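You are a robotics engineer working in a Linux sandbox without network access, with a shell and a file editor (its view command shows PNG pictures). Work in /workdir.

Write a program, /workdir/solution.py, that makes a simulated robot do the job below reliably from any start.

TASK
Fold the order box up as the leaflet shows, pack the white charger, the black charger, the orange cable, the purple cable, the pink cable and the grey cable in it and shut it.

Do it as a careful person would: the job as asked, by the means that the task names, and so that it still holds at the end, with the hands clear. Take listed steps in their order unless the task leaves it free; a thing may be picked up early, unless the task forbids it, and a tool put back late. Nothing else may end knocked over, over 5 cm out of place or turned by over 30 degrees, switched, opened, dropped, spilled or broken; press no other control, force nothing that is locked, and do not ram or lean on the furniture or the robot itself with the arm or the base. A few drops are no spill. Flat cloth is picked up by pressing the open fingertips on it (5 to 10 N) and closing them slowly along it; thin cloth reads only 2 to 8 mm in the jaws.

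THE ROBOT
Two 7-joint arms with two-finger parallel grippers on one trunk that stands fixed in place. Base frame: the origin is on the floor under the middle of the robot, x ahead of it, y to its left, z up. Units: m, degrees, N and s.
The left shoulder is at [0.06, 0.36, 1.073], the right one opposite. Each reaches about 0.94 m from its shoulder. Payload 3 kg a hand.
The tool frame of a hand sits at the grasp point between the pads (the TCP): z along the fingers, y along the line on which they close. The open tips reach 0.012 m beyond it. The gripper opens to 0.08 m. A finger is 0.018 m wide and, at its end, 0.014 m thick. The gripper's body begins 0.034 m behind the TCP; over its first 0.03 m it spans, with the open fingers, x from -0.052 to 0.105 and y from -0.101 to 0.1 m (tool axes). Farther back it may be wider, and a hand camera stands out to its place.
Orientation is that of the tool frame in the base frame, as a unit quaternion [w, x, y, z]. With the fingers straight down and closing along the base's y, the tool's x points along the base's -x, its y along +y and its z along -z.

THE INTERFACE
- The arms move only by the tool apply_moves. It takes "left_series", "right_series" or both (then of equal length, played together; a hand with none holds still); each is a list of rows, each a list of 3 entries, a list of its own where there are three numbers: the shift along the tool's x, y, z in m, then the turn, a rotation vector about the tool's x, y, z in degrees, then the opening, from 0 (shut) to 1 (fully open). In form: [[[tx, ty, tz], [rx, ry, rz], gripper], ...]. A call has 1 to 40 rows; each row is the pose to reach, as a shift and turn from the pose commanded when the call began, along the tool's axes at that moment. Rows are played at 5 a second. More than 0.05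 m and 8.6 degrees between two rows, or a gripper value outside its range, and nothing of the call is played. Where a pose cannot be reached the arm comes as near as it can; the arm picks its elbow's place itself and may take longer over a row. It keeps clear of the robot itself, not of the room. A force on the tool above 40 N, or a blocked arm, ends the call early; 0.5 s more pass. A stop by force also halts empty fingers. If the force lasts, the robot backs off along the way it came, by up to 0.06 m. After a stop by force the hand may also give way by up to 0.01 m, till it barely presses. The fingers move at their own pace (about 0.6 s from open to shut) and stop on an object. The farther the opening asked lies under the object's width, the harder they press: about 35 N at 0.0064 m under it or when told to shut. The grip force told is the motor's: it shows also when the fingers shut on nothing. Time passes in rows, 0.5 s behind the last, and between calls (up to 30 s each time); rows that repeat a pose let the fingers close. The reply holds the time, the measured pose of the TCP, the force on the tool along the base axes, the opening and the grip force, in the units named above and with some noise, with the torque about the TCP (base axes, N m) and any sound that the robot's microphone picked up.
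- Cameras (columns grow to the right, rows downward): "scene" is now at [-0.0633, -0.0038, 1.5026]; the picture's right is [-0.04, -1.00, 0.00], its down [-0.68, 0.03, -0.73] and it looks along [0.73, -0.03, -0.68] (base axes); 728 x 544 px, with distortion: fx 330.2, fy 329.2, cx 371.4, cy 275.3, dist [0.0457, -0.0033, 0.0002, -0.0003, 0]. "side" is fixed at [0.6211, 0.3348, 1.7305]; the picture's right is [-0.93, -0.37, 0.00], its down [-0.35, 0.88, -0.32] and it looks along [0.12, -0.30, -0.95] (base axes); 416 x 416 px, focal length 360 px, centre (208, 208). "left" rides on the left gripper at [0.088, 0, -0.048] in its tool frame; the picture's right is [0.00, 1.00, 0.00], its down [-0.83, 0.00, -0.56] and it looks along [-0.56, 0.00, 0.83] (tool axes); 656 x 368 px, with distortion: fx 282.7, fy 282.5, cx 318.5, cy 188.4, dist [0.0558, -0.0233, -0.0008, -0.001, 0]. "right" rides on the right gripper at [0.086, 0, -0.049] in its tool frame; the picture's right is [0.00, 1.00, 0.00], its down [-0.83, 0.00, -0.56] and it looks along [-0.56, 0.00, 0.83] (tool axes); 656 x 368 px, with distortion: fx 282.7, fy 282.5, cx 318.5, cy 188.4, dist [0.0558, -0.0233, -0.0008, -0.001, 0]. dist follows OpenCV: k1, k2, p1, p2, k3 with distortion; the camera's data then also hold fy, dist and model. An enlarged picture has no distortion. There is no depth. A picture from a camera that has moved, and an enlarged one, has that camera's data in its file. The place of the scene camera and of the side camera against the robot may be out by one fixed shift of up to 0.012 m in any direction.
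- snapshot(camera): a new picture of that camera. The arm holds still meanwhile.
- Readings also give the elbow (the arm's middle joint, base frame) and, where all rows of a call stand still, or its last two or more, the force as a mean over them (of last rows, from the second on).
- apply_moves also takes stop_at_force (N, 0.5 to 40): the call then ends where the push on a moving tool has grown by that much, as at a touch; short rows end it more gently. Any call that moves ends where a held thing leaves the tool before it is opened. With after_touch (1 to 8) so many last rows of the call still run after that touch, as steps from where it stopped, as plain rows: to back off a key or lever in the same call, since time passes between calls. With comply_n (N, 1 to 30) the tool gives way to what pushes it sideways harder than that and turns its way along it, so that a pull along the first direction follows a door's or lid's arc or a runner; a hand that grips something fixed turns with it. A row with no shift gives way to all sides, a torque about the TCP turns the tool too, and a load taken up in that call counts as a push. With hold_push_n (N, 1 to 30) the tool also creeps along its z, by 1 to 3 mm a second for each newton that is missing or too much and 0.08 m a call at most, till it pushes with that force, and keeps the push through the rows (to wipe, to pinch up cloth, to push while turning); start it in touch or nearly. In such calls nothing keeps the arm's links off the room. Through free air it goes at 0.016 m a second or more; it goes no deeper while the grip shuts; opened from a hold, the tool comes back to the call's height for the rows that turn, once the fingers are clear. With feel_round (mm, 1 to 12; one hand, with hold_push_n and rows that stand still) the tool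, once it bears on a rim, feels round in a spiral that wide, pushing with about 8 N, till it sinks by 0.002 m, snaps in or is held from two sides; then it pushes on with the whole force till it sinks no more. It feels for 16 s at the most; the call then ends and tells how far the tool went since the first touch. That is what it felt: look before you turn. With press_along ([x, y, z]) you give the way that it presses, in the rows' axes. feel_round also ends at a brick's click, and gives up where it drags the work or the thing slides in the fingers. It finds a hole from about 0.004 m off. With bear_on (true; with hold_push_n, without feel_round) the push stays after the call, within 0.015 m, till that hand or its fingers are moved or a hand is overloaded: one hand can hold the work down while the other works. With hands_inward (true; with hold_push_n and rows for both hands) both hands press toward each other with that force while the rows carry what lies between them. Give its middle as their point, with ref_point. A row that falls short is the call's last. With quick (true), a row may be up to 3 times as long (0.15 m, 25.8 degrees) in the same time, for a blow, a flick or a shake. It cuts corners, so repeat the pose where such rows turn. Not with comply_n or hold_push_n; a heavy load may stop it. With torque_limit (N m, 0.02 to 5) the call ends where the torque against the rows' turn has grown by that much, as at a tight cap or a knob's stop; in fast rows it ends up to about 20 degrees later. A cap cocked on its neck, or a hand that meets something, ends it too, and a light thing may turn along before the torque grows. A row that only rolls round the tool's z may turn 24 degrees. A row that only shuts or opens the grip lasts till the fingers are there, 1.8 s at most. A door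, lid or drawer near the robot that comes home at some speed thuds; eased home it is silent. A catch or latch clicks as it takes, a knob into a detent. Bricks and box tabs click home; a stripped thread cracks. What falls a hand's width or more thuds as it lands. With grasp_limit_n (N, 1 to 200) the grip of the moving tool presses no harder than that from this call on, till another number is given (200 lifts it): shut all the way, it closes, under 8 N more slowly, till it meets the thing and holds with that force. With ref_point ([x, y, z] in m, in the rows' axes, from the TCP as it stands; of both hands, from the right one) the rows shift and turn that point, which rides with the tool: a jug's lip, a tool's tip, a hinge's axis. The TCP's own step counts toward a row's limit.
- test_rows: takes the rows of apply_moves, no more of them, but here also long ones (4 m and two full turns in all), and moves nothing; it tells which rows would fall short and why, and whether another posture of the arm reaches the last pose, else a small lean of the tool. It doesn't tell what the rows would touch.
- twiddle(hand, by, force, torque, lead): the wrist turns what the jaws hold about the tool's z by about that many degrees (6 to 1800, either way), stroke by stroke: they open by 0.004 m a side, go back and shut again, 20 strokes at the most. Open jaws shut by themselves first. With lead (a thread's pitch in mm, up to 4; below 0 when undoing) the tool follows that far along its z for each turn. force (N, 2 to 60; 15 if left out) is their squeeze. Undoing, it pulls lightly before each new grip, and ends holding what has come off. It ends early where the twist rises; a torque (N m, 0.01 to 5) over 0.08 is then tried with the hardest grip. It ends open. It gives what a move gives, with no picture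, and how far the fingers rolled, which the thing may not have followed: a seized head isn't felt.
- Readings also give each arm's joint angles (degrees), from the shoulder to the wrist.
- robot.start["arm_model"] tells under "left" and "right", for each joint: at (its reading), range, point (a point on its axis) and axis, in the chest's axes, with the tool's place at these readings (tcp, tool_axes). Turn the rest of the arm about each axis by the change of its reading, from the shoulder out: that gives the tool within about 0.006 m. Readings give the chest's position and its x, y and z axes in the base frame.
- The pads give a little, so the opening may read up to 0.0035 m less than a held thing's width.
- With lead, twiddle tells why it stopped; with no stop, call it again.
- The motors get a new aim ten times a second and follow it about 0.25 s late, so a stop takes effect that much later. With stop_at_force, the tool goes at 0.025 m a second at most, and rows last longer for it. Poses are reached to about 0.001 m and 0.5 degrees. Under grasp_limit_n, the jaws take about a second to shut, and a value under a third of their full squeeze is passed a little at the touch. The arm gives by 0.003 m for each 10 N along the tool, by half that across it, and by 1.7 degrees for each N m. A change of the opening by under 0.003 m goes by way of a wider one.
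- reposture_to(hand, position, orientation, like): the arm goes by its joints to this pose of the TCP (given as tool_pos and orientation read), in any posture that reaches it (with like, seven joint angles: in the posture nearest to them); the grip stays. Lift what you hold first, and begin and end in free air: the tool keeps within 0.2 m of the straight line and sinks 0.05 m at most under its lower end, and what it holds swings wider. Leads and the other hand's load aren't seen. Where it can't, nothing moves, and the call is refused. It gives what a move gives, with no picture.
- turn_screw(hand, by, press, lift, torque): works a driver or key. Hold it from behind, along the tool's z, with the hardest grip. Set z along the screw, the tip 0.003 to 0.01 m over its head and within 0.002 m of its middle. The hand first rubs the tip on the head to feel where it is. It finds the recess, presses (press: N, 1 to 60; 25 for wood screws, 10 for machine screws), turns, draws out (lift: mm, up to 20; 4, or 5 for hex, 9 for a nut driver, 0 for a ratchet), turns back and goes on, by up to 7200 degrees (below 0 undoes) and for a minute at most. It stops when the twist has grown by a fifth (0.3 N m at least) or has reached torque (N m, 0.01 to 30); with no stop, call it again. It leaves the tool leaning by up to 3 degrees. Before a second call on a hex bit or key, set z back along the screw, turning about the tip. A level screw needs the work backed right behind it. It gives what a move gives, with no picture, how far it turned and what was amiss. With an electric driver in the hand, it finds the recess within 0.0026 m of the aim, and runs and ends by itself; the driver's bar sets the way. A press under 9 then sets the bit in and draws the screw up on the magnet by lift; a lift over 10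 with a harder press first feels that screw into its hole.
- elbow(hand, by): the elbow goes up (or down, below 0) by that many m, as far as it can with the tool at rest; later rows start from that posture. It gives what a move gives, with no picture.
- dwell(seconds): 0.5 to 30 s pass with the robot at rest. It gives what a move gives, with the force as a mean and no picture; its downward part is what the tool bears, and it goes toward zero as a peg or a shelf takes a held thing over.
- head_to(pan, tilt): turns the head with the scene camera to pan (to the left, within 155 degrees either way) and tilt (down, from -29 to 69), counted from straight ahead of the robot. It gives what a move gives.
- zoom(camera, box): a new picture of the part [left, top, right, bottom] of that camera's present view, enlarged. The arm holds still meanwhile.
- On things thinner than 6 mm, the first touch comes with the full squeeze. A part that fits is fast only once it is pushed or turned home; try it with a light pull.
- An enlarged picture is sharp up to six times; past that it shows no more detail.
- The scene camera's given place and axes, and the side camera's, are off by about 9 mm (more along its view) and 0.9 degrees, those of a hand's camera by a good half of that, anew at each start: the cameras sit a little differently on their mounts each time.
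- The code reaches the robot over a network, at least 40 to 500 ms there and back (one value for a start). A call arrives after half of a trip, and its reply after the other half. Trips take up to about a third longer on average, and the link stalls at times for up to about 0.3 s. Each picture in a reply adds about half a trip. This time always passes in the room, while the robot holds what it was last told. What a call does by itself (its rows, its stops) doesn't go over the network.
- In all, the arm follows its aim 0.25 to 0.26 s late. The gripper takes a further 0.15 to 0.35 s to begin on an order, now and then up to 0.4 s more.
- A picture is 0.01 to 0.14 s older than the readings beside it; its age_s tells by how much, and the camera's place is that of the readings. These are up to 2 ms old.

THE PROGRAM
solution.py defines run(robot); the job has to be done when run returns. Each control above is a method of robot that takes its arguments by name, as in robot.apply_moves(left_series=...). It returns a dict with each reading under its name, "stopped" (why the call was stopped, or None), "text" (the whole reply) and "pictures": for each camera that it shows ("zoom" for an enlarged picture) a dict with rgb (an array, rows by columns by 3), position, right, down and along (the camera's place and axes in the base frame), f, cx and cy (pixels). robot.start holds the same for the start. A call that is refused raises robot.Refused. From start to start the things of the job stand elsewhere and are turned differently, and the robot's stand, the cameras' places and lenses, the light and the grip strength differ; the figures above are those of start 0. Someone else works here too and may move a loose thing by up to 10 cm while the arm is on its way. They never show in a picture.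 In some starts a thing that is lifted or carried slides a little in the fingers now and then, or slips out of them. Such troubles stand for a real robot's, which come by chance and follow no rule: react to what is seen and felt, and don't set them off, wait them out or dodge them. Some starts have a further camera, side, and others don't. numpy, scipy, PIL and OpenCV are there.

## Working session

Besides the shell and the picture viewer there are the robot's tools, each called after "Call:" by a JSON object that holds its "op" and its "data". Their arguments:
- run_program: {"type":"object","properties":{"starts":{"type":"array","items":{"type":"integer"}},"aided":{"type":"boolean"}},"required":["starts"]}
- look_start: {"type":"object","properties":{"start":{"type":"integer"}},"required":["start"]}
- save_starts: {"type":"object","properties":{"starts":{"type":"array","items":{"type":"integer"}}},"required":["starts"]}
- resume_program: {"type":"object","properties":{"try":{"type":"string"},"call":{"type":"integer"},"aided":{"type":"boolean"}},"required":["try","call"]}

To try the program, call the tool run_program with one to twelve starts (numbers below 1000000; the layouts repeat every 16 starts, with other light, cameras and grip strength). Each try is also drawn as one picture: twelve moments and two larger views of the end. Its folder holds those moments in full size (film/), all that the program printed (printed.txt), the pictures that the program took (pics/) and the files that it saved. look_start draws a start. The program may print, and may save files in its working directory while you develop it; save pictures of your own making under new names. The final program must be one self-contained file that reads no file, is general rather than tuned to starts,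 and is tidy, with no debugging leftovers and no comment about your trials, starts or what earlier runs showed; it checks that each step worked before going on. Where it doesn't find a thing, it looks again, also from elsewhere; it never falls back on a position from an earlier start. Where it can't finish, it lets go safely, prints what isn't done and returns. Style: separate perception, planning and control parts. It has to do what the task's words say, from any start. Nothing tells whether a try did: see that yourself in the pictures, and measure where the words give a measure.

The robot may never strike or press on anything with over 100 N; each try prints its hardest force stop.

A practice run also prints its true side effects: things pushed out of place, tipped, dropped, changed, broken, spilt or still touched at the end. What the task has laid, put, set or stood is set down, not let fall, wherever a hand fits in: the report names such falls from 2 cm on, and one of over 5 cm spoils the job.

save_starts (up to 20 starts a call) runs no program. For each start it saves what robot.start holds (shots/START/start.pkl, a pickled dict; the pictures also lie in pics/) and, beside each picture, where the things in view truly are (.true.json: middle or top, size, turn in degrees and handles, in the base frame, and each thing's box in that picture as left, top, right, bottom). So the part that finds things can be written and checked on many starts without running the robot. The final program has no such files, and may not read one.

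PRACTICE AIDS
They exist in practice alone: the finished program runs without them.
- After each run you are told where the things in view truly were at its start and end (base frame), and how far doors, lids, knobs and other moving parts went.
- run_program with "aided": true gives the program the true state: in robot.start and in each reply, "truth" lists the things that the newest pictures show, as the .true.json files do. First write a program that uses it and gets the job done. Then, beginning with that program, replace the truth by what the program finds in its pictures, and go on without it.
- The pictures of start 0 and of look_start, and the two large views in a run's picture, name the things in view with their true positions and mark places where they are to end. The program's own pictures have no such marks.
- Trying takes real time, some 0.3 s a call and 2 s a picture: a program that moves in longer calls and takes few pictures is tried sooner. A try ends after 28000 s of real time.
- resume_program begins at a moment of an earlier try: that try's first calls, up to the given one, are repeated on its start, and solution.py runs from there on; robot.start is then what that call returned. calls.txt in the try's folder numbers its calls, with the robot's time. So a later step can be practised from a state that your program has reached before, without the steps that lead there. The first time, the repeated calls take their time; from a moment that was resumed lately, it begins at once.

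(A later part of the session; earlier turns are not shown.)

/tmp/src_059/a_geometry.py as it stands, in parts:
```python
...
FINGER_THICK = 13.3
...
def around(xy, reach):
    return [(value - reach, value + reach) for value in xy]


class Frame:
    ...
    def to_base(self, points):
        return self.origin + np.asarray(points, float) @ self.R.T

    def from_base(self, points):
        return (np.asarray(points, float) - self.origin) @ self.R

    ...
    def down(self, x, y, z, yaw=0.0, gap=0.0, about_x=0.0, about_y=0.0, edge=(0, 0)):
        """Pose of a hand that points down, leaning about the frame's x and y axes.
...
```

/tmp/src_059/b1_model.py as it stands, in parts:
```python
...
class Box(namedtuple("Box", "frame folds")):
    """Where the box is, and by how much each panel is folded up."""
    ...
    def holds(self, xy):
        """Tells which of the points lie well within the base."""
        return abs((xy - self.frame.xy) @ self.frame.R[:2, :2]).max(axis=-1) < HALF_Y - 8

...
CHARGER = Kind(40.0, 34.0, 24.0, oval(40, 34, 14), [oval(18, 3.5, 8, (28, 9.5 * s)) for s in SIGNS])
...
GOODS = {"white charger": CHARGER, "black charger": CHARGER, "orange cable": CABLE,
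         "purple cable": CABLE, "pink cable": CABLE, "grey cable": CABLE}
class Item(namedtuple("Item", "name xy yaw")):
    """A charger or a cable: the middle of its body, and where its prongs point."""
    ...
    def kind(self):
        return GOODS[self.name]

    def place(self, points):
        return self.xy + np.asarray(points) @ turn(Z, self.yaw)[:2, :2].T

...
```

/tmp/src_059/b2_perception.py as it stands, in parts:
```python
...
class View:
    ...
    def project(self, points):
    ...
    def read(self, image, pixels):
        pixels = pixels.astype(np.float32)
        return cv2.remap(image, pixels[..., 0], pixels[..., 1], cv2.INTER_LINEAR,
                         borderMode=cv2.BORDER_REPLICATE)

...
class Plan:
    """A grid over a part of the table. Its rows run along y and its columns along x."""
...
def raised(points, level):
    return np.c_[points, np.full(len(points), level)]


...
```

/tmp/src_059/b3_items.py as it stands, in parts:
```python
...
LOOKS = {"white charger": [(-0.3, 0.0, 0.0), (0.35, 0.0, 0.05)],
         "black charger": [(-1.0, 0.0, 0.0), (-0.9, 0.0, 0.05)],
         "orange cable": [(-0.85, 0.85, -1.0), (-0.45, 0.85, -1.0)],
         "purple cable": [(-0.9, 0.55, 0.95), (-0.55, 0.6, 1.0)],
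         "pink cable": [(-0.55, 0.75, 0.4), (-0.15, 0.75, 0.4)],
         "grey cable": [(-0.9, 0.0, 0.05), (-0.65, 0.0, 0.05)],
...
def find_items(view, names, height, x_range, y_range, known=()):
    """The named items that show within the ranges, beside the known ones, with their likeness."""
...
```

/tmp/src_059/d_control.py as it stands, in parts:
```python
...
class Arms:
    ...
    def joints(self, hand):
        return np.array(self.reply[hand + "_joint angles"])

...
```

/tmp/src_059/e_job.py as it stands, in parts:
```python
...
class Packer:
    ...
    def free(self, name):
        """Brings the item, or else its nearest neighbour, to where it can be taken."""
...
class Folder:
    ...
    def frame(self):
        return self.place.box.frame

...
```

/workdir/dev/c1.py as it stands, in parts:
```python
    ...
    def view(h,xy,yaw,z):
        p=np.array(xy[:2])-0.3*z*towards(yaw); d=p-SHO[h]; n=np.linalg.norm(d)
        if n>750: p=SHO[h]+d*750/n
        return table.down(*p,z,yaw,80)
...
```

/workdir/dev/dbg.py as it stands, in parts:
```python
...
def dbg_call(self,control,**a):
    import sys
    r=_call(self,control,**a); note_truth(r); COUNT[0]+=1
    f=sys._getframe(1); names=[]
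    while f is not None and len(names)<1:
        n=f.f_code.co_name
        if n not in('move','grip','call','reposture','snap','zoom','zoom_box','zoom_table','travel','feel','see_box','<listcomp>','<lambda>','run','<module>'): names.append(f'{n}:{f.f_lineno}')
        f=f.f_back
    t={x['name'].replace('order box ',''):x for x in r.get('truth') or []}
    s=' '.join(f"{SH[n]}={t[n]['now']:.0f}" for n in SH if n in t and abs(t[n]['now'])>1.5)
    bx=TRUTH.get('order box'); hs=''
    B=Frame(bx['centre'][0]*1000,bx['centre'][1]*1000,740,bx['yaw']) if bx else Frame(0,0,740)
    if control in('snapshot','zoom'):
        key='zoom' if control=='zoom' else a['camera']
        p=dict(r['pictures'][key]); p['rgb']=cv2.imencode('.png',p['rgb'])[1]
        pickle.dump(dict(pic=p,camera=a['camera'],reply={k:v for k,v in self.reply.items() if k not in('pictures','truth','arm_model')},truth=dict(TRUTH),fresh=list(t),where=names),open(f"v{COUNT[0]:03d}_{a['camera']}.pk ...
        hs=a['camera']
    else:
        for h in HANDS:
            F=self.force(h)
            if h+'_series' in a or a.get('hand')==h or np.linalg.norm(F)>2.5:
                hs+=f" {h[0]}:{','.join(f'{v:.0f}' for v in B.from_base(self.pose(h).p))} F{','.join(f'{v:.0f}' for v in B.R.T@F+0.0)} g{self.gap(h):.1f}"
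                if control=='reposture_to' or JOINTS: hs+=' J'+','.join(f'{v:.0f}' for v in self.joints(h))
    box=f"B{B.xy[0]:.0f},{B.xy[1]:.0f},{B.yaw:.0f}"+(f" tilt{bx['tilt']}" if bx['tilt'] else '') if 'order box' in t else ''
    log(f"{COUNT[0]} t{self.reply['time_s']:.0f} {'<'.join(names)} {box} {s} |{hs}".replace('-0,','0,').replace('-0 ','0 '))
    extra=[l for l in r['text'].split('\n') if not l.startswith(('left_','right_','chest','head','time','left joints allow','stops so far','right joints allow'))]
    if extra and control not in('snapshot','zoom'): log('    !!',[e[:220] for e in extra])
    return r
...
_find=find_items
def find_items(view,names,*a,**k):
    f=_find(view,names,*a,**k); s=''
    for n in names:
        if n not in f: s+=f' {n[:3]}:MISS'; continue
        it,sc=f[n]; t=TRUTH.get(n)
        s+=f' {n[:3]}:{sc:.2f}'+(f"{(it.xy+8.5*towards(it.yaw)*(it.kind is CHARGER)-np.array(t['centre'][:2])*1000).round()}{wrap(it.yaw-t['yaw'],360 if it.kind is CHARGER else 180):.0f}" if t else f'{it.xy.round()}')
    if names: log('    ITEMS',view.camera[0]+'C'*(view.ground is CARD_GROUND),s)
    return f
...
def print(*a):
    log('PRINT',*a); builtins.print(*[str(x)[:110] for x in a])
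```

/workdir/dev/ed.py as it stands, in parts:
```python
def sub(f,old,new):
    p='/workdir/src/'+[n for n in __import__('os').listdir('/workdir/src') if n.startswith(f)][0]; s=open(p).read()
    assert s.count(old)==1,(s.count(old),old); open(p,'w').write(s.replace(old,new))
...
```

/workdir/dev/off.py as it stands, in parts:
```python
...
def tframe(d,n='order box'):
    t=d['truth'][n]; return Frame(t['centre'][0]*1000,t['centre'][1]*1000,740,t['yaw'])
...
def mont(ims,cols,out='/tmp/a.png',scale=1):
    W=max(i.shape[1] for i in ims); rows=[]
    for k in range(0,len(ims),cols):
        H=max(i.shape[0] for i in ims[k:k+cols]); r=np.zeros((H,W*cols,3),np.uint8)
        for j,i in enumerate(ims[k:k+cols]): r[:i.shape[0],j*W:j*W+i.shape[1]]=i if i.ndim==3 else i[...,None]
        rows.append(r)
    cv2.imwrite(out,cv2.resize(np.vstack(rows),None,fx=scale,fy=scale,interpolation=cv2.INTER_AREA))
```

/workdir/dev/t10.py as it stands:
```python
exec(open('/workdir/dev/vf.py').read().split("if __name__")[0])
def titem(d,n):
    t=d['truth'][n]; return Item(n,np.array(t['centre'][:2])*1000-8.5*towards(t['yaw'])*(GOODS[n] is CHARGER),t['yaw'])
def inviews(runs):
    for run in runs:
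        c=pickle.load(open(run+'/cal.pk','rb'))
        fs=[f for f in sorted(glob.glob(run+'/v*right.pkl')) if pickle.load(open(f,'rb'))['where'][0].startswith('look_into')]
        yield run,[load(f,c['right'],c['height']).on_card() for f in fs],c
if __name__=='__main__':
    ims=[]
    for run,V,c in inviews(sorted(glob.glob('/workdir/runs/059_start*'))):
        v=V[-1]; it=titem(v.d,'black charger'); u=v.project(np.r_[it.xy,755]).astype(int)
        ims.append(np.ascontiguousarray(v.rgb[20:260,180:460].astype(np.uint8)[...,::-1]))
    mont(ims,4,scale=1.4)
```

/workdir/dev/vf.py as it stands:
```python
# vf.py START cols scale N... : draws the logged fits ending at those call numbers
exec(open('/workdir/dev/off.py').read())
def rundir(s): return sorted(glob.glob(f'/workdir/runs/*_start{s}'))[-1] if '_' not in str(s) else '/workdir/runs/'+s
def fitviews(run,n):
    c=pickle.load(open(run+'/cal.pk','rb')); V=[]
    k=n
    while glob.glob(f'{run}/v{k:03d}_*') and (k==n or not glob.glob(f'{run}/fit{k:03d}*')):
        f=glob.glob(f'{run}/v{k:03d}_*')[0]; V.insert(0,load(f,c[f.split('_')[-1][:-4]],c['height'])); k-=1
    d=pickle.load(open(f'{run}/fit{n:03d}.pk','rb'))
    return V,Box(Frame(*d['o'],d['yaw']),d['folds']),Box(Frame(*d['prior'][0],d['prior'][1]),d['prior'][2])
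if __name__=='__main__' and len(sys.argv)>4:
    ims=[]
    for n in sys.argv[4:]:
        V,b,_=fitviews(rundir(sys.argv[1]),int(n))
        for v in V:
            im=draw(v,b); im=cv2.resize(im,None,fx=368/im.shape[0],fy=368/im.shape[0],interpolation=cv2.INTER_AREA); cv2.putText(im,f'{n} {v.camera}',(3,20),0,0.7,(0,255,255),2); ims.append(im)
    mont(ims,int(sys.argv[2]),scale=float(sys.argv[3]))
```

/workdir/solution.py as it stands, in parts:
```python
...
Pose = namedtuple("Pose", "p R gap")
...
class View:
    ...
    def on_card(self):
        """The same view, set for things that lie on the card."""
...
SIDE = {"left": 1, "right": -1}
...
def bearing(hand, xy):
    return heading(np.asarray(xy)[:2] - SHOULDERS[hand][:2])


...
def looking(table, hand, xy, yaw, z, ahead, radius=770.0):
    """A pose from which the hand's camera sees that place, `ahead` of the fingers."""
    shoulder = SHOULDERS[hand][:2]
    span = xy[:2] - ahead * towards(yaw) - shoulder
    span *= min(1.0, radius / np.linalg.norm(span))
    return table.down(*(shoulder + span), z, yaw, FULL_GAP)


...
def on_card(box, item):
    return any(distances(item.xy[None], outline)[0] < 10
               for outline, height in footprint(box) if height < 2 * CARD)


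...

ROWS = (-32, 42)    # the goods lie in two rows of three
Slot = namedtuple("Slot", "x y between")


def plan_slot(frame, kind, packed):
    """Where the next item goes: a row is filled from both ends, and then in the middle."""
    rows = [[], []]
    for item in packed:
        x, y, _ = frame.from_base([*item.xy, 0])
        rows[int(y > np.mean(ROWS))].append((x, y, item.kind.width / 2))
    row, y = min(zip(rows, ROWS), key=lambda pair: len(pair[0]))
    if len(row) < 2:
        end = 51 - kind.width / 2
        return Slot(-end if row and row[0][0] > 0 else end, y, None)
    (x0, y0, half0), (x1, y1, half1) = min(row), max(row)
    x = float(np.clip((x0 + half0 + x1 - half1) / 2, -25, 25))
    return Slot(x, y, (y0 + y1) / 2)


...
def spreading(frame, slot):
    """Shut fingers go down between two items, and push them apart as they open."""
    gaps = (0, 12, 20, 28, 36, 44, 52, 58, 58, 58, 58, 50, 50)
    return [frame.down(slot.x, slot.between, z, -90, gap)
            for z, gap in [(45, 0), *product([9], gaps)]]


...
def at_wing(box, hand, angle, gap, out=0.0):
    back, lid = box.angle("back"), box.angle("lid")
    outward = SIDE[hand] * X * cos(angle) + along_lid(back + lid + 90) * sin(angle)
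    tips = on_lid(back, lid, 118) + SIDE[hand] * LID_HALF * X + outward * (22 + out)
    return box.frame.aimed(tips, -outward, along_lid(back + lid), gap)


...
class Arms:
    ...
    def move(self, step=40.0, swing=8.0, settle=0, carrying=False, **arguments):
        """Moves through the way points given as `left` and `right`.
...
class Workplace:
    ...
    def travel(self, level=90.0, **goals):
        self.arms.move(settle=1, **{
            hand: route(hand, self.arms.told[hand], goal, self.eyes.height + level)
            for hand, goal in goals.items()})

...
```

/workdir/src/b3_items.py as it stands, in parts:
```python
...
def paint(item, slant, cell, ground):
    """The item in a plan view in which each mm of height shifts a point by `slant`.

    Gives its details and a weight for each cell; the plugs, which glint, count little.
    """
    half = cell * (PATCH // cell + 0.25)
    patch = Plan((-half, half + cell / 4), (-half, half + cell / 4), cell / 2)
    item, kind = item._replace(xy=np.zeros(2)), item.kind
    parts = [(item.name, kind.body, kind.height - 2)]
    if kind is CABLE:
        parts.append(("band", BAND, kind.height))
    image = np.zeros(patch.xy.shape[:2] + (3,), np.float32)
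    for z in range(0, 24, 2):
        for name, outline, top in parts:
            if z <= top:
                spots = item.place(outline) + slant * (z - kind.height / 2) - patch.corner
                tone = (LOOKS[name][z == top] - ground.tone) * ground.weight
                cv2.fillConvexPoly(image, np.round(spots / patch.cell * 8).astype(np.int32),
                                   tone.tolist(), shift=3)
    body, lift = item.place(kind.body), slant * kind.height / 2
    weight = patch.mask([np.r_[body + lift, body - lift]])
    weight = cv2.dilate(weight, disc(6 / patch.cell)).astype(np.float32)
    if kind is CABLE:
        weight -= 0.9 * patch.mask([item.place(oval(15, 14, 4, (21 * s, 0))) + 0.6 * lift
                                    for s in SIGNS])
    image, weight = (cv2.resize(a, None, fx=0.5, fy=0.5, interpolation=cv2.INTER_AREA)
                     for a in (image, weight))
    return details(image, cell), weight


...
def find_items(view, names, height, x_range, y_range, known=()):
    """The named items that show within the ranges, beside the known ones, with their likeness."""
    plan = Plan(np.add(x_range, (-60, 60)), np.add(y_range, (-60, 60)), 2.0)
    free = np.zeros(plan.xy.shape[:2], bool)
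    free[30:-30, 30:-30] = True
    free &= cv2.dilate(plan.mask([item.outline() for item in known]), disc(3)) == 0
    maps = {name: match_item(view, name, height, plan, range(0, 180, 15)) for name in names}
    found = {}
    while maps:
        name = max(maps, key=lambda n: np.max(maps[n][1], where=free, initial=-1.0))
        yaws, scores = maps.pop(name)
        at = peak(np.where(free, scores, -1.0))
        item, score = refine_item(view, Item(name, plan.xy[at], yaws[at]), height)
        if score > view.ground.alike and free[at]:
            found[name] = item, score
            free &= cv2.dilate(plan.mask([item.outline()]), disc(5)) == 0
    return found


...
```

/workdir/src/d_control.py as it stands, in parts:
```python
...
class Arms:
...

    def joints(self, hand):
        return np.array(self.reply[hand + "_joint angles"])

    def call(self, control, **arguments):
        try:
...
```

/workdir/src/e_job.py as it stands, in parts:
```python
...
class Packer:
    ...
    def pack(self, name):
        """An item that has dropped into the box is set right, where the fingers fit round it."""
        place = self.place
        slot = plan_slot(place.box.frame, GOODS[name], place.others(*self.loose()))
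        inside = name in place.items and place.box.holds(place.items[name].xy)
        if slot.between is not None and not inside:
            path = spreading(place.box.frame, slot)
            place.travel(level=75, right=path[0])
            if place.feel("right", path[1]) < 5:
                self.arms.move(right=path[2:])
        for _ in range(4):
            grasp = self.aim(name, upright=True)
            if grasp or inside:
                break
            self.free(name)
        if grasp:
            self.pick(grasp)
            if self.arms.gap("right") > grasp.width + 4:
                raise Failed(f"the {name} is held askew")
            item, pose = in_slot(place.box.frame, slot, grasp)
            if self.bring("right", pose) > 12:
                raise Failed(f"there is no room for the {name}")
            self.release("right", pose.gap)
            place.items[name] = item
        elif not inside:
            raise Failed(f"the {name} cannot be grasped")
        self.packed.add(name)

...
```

```bash
cd /workdir && cat dev/ed.py && cat > /tmp/e.py <<'E'
exec(open('/workdir/dev/ed.py').read())
sub('b3','''                tone = (LOOKS[name][z == top] - ground.tone) * ground.weight
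''','''                tone = (LOOKS[name][z == top] - ground.tone) * ground.weight
                if kind is CHARGER and z < top:
                    tone[1:] = 0    # glossy sides take on the hue of the ground
''')
sub('c1','''ROWS = (-32, 42)    # the goods lie in two rows of three
Slot = namedtuple("Slot", "x y between")
''','''ROWS = (-32, 42)      # the goods lie in two rows of three
ROW_HALF = 78.0       # beyond this the lid's wings come down
SPREAD_GAP = 58.0

# `wedge` is where the fingers must first go down to push the neighbours apart, or None.
Slot = namedtuple("Slot", "x y wedge")
''')
sub('c1','''    x = float(np.clip((x0 + half0 + x1 - half1) / 2, -25, 25))
    return Slot(x, y, (y0 + y1) / 2)
''','''    middle = float(np.clip((x0 + half0 + x1 - half1) / 2, -25, 25))
    if min(middle - x0 - half0, x1 - half1 - middle) > kind.width / 2 + FINGER_THICK + 6:
        return Slot(middle, y, None)
    play = ROW_HALF - SPREAD_GAP / 2 - FINGER_THICK
    x = float(np.clip(middle, 2 * half0 - play, play - 2 * half1))
    return Slot(x, y, (middle, (y0 + y1) / 2))
''')
sub('c1','''    gaps = (0, 12, 20, 28, 36, 44, 52, 58, 58, 58, 58, 50, 50)
    return [frame.down(slot.x, slot.between, z, -90, gap)
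            for z, gap in [(45, 0), *product([9], gaps)]]
''','''    x, y = slot.wedge
    gaps = [0, *range(12, 53, 8)] + [SPREAD_GAP] * 4 + [SPREAD_GAP - 8] * 2
    return [frame.down(np.interp(gap, (0, 44), (x, slot.x)), y, z, -90, gap)
            for z, gap in [(45, 0), *product([9], gaps)]]
''')
sub('e_','slot.between is not None','slot.wedge is not None')
E
python3 /tmp/e.py; cat > dev/t12.py <<'E'
__name__='x'
exec(open('/workdir/dev/t10.py').read())
CARD_GROUND=CARD_GROUND._replace(alike=0.2)
ok={n:[] for n in GOODS}; bad={n:[] for n in GOODS}
for run,V,c in inviews(sorted(glob.glob('/workdir/runs/059_start*'))[int(sys.argv[1])::2]):
    for v in V[::2]+V[-1:]:
        B=Box(tframe(v.d),{})
        f=find_items(v,list(GOODS),743,*around(B.frame.xy,95))
        for n in GOODS:
            t=titem(v.d,n)
            if B.holds(t.xy): ok[n].append(f[n][1] if n in f and np.linalg.norm(f[n][0].xy-t.xy)<6 else -1)
            elif n in f and B.holds(f[n][0].xy): bad[n].append(f[n][1])
for n in GOODS: print(n,np.round(sorted(ok[n])[:4],2),'false',np.round(sorted(bad[n])[-3:],2))
E
python3 dev/t12.py 0 > /tmp/o0 & python3 dev/t12.py 1; wait; cat /tmp/o0
```

```text
def sub(f,old,new):
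    p='/workdir/src/'+[n for n in __import__('os').listdir('/workdir/src') if n.startswith(f)][0]; s=open(p).read()
    assert s.count(old)==1,(s.count(old),old); open(p,'w').write(s.replace(old,new))
def cut(f,a,b,new):
    p='/workdir/src/'+[n for n in __import__('os').listdir('/workdir/src') if n.startswith(f)][0]; s=open(p).read()
    assert s.count(a)==1,(s.count(a),a); i=s.index(a); j=s.index(b,i+1) if b else len(s); open(p,'w').write(s[:i]+new+s[j:])
white charger [0.61 0.61 0.65 0.65] false []
black charger [0.65 0.67 0.71 0.75] false [0.28 0.29 0.3 ]
orange cable [0.57 0.58 0.59 0.59] false [0.27]
purple cable [0.8  0.81 0.82 0.83] false []
pink cable [0.73 0.73 0.74 0.74] false [0.2  0.2  0.21]
grey cable [0.72 0.75 0.75 0.8 ] false [0.32 0.33 0.33]
white charger [0.62 0.63 0.64 0.64] false [0.55]
black charger [0.69 0.69 0.69 0.7 ] false [0.26 0.28 0.29]
orange cable [0.57 0.57 0.58 0.61] false [0.32]
purple cable [0.8  0.8  0.82 0.84] false []
pink cable [0.7  0.7  0.74 0.75] false [0.2  0.22 0.48]
grey cable [0.73 0.75 0.75 0.8 ] false [0.31 0.33 0.34]
```

```bash
cd /workdir && cat > dev/t13.py <<'E'
__name__='x'
exec(open('/workdir/dev/t10.py').read())
ims=[]
for run,V,c in inviews(sorted(glob.glob('/workdir/runs/059_start*'))[0::2]):
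    for v in V:
        B=Box(tframe(v.d),{}); n='white charger'; t=titem(v.d,n)
        if not B.holds(t.xy):
            f=find_items(v,[n],743,*around(B.frame.xy,95)); print(run,B.frame.from_base([*t.xy,0]),{k:(B.frame.from_base([*a.xy,0]),s) for k,(a,s) in f.items()},v.d['fresh'])
            ims.append(np.ascontiguousarray(v.rgb.astype(np.uint8)[...,::-1]))
mont(ims,2)
E
python3 dev/t13.py
```

```text
/workdir/runs/059_start27 [-412.09  -68.87 -740.  ] {'white charger': (array([ -59.94,  -47.08, -740.  ]), 0.547818124294281)} ['order box', 'white charger', 'inside', 'black charger', 'orange cable', 'purple cable', 'pink cable', 'grey cable', 'wall top', 'inner wall', 'right side', 'left side', 'front wall', 'right back ear', 'left back ear', 'right front ear']
```

View /tmp/a.png

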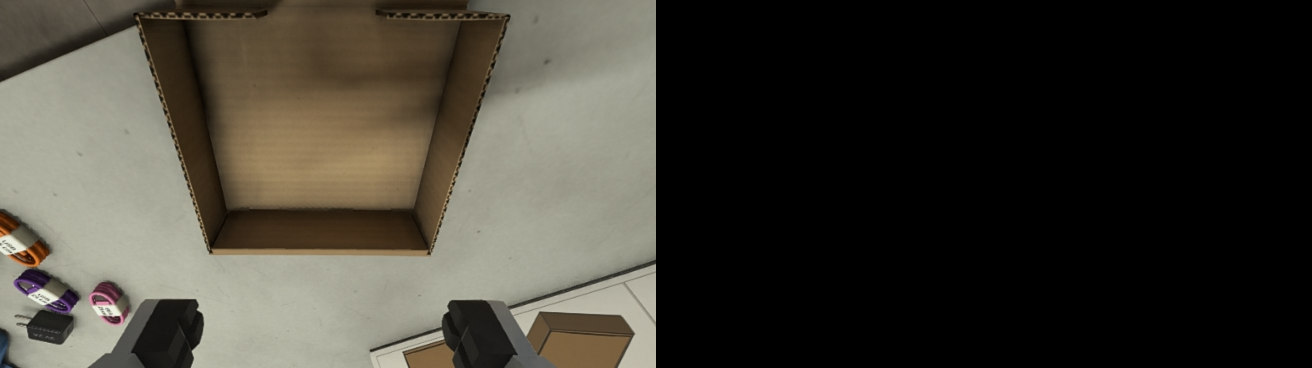

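```bash
cd /workdir && cat > dev/t13.py <<'E'
__name__='x'
exec(open('/workdir/dev/t10.py').read())
def cardy(v,it,h=743):
    pts=raised(it.place(Plan((-8,9),(-10,11),2.0).xy.reshape(-1,2)),h+it.kind.height)
    c=v.read(v.colour,v.project(pts)[None])[0].mean(0); return (c[0]-c[2])/(c[0]+0.02)
R={n:[] for n in GOODS}; F=[]
for run,V,c in inviews(sorted(glob.glob('/workdir/runs/059_start*'))):
    for v in V:
        B=Box(tframe(v.d),{}); inside=[titem(v.d,n) for n in GOODS if B.holds(titem(v.d,n).xy)]
        for t in inside: R[t.name].append(cardy(v,t))
        for x,y in product(range(-65,66,13),repeat=2):
            xy=B.frame.to_base([x,y,0])[:2]
            if all(np.linalg.norm(xy-t.xy)>60 for t in inside): F.append(cardy(v,Item('white charger',xy,0)))
for n in GOODS: print(n,np.round(np.percentile(R[n],[0,50,100]),2))
print(np.percentile(F,[0,1,10,50]))
E
python3 dev/t13.py
```

```text
white charger [-0.05 -0.03 -0.03]
black charger [-0.03 -0.01  0.05]
orange cable [0.01 0.05 0.08]
purple cable [0.05 0.07 0.1 ]
pink cable [0.02 0.05 0.06]
grey cable [0.08 0.11 0.14]
[0.3  0.31 0.33 0.34]
```

```bash
cd /workdir && cat > /tmp/e.py <<'E'
exec(open('/workdir/dev/ed.py').read())
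sub('b3','''                if kind is CHARGER and z < top:
                    tone[1:] = 0    # glossy sides take on the hue of the ground
''','''                if name == "black charger" and z < top:
                    tone[1:] = 0    # its sides mirror the hue of the ground
''')
sub('b3','''def find_items(view''','''def bare_card(view, item, height):
    """Tells whether card shows where the middle of the item's top should be."""
    top = item.place(Plan((-8, 9), (-10, 11), 2.0).xy.reshape(-1, 2))
    pixels = view.project(raised(top, height + item.kind.height))
    return view.read(view.card, pixels[None]).mean() > 0.6


def find_items(view''')
sub('b3','if score > view.ground.alike and free[at]:','if score > view.ground.alike and free[at] and not bare_card(view, item, height):')
sub('d_','''    def joints(self, hand):
        return np.array(self.reply[hand + "_joint angles"])

''','')
E
python3 /tmp/e.py; sed -i 's/self.joints(h)/self.reply[h+"_joint angles"]/' dev/dbg.py; dev/mk; awk 'length>100{print FILENAME":"FNR": "$0}' src/*.py
```

```text
src/e_job.py:89:         doubtful = [name for name in names if name not in found or on_card(self.box, found[name][0])]
src/e_job.py:115:                 self.travel(right=looking(self.top, "right", xy, bearing("right", xy), 260, 40, 750))
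src/e_job.py:519:         arms.move(step=25, settle=1, **{hand: [at_wing(box, hand, angle, 60, out) for out in (60, 0)]
src/e_job.py:551:         arms.move(settle=1, **{hand: [Pose(frame.to_base([200 * side, 0, 250]), arms.told[hand].R, 0)]
```

```bash
cd /workdir && cat > /tmp/e.py <<'E'
exec(open('/workdir/dev/ed.py').read())
sub('e_','''        doubtful = [name for name in names if name not in found or on_card(self.box, found[name][0])]
''','''        doubtful = [name for name in names
                    if name not in found or on_card(self.box, found[name][0])]
''')
sub('e_','''                self.travel(right=looking(self.top, "right", xy, bearing("right", xy), 260, 40, 750))
''','''                yaw = bearing("right", xy)
                self.travel(right=looking(self.top, "right", xy, yaw, 260, 40, 750))
''')
sub('e_','''        arms.move(step=25, settle=1, **{hand: [at_wing(box, hand, angle, 60, out) for out in (60, 0)]
                                        for hand, angle in angles.items()})
''','''        arms.move(step=25, settle=1, **{
            hand: [at_wing(box, hand, angle, 60, out) for out in (60, 0)]
            for hand, angle in angles.items()})
''')
sub('e_','''        arms.move(settle=1, **{hand: [Pose(frame.to_base([200 * side, 0, 250]), arms.told[hand].R, 0)]
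                               for hand, side in SIDE.items()})
''','''        arms.move(settle=1, **{
            hand: [Pose(frame.to_base([200 * side, 0, 250]), arms.told[hand].R, 0)]
            for hand, side in SIDE.items()})
''')
E
python3 /tmp/e.py; dev/mk final; wc solution.py
```

```text
 2048 10764 91898 solution.py
```

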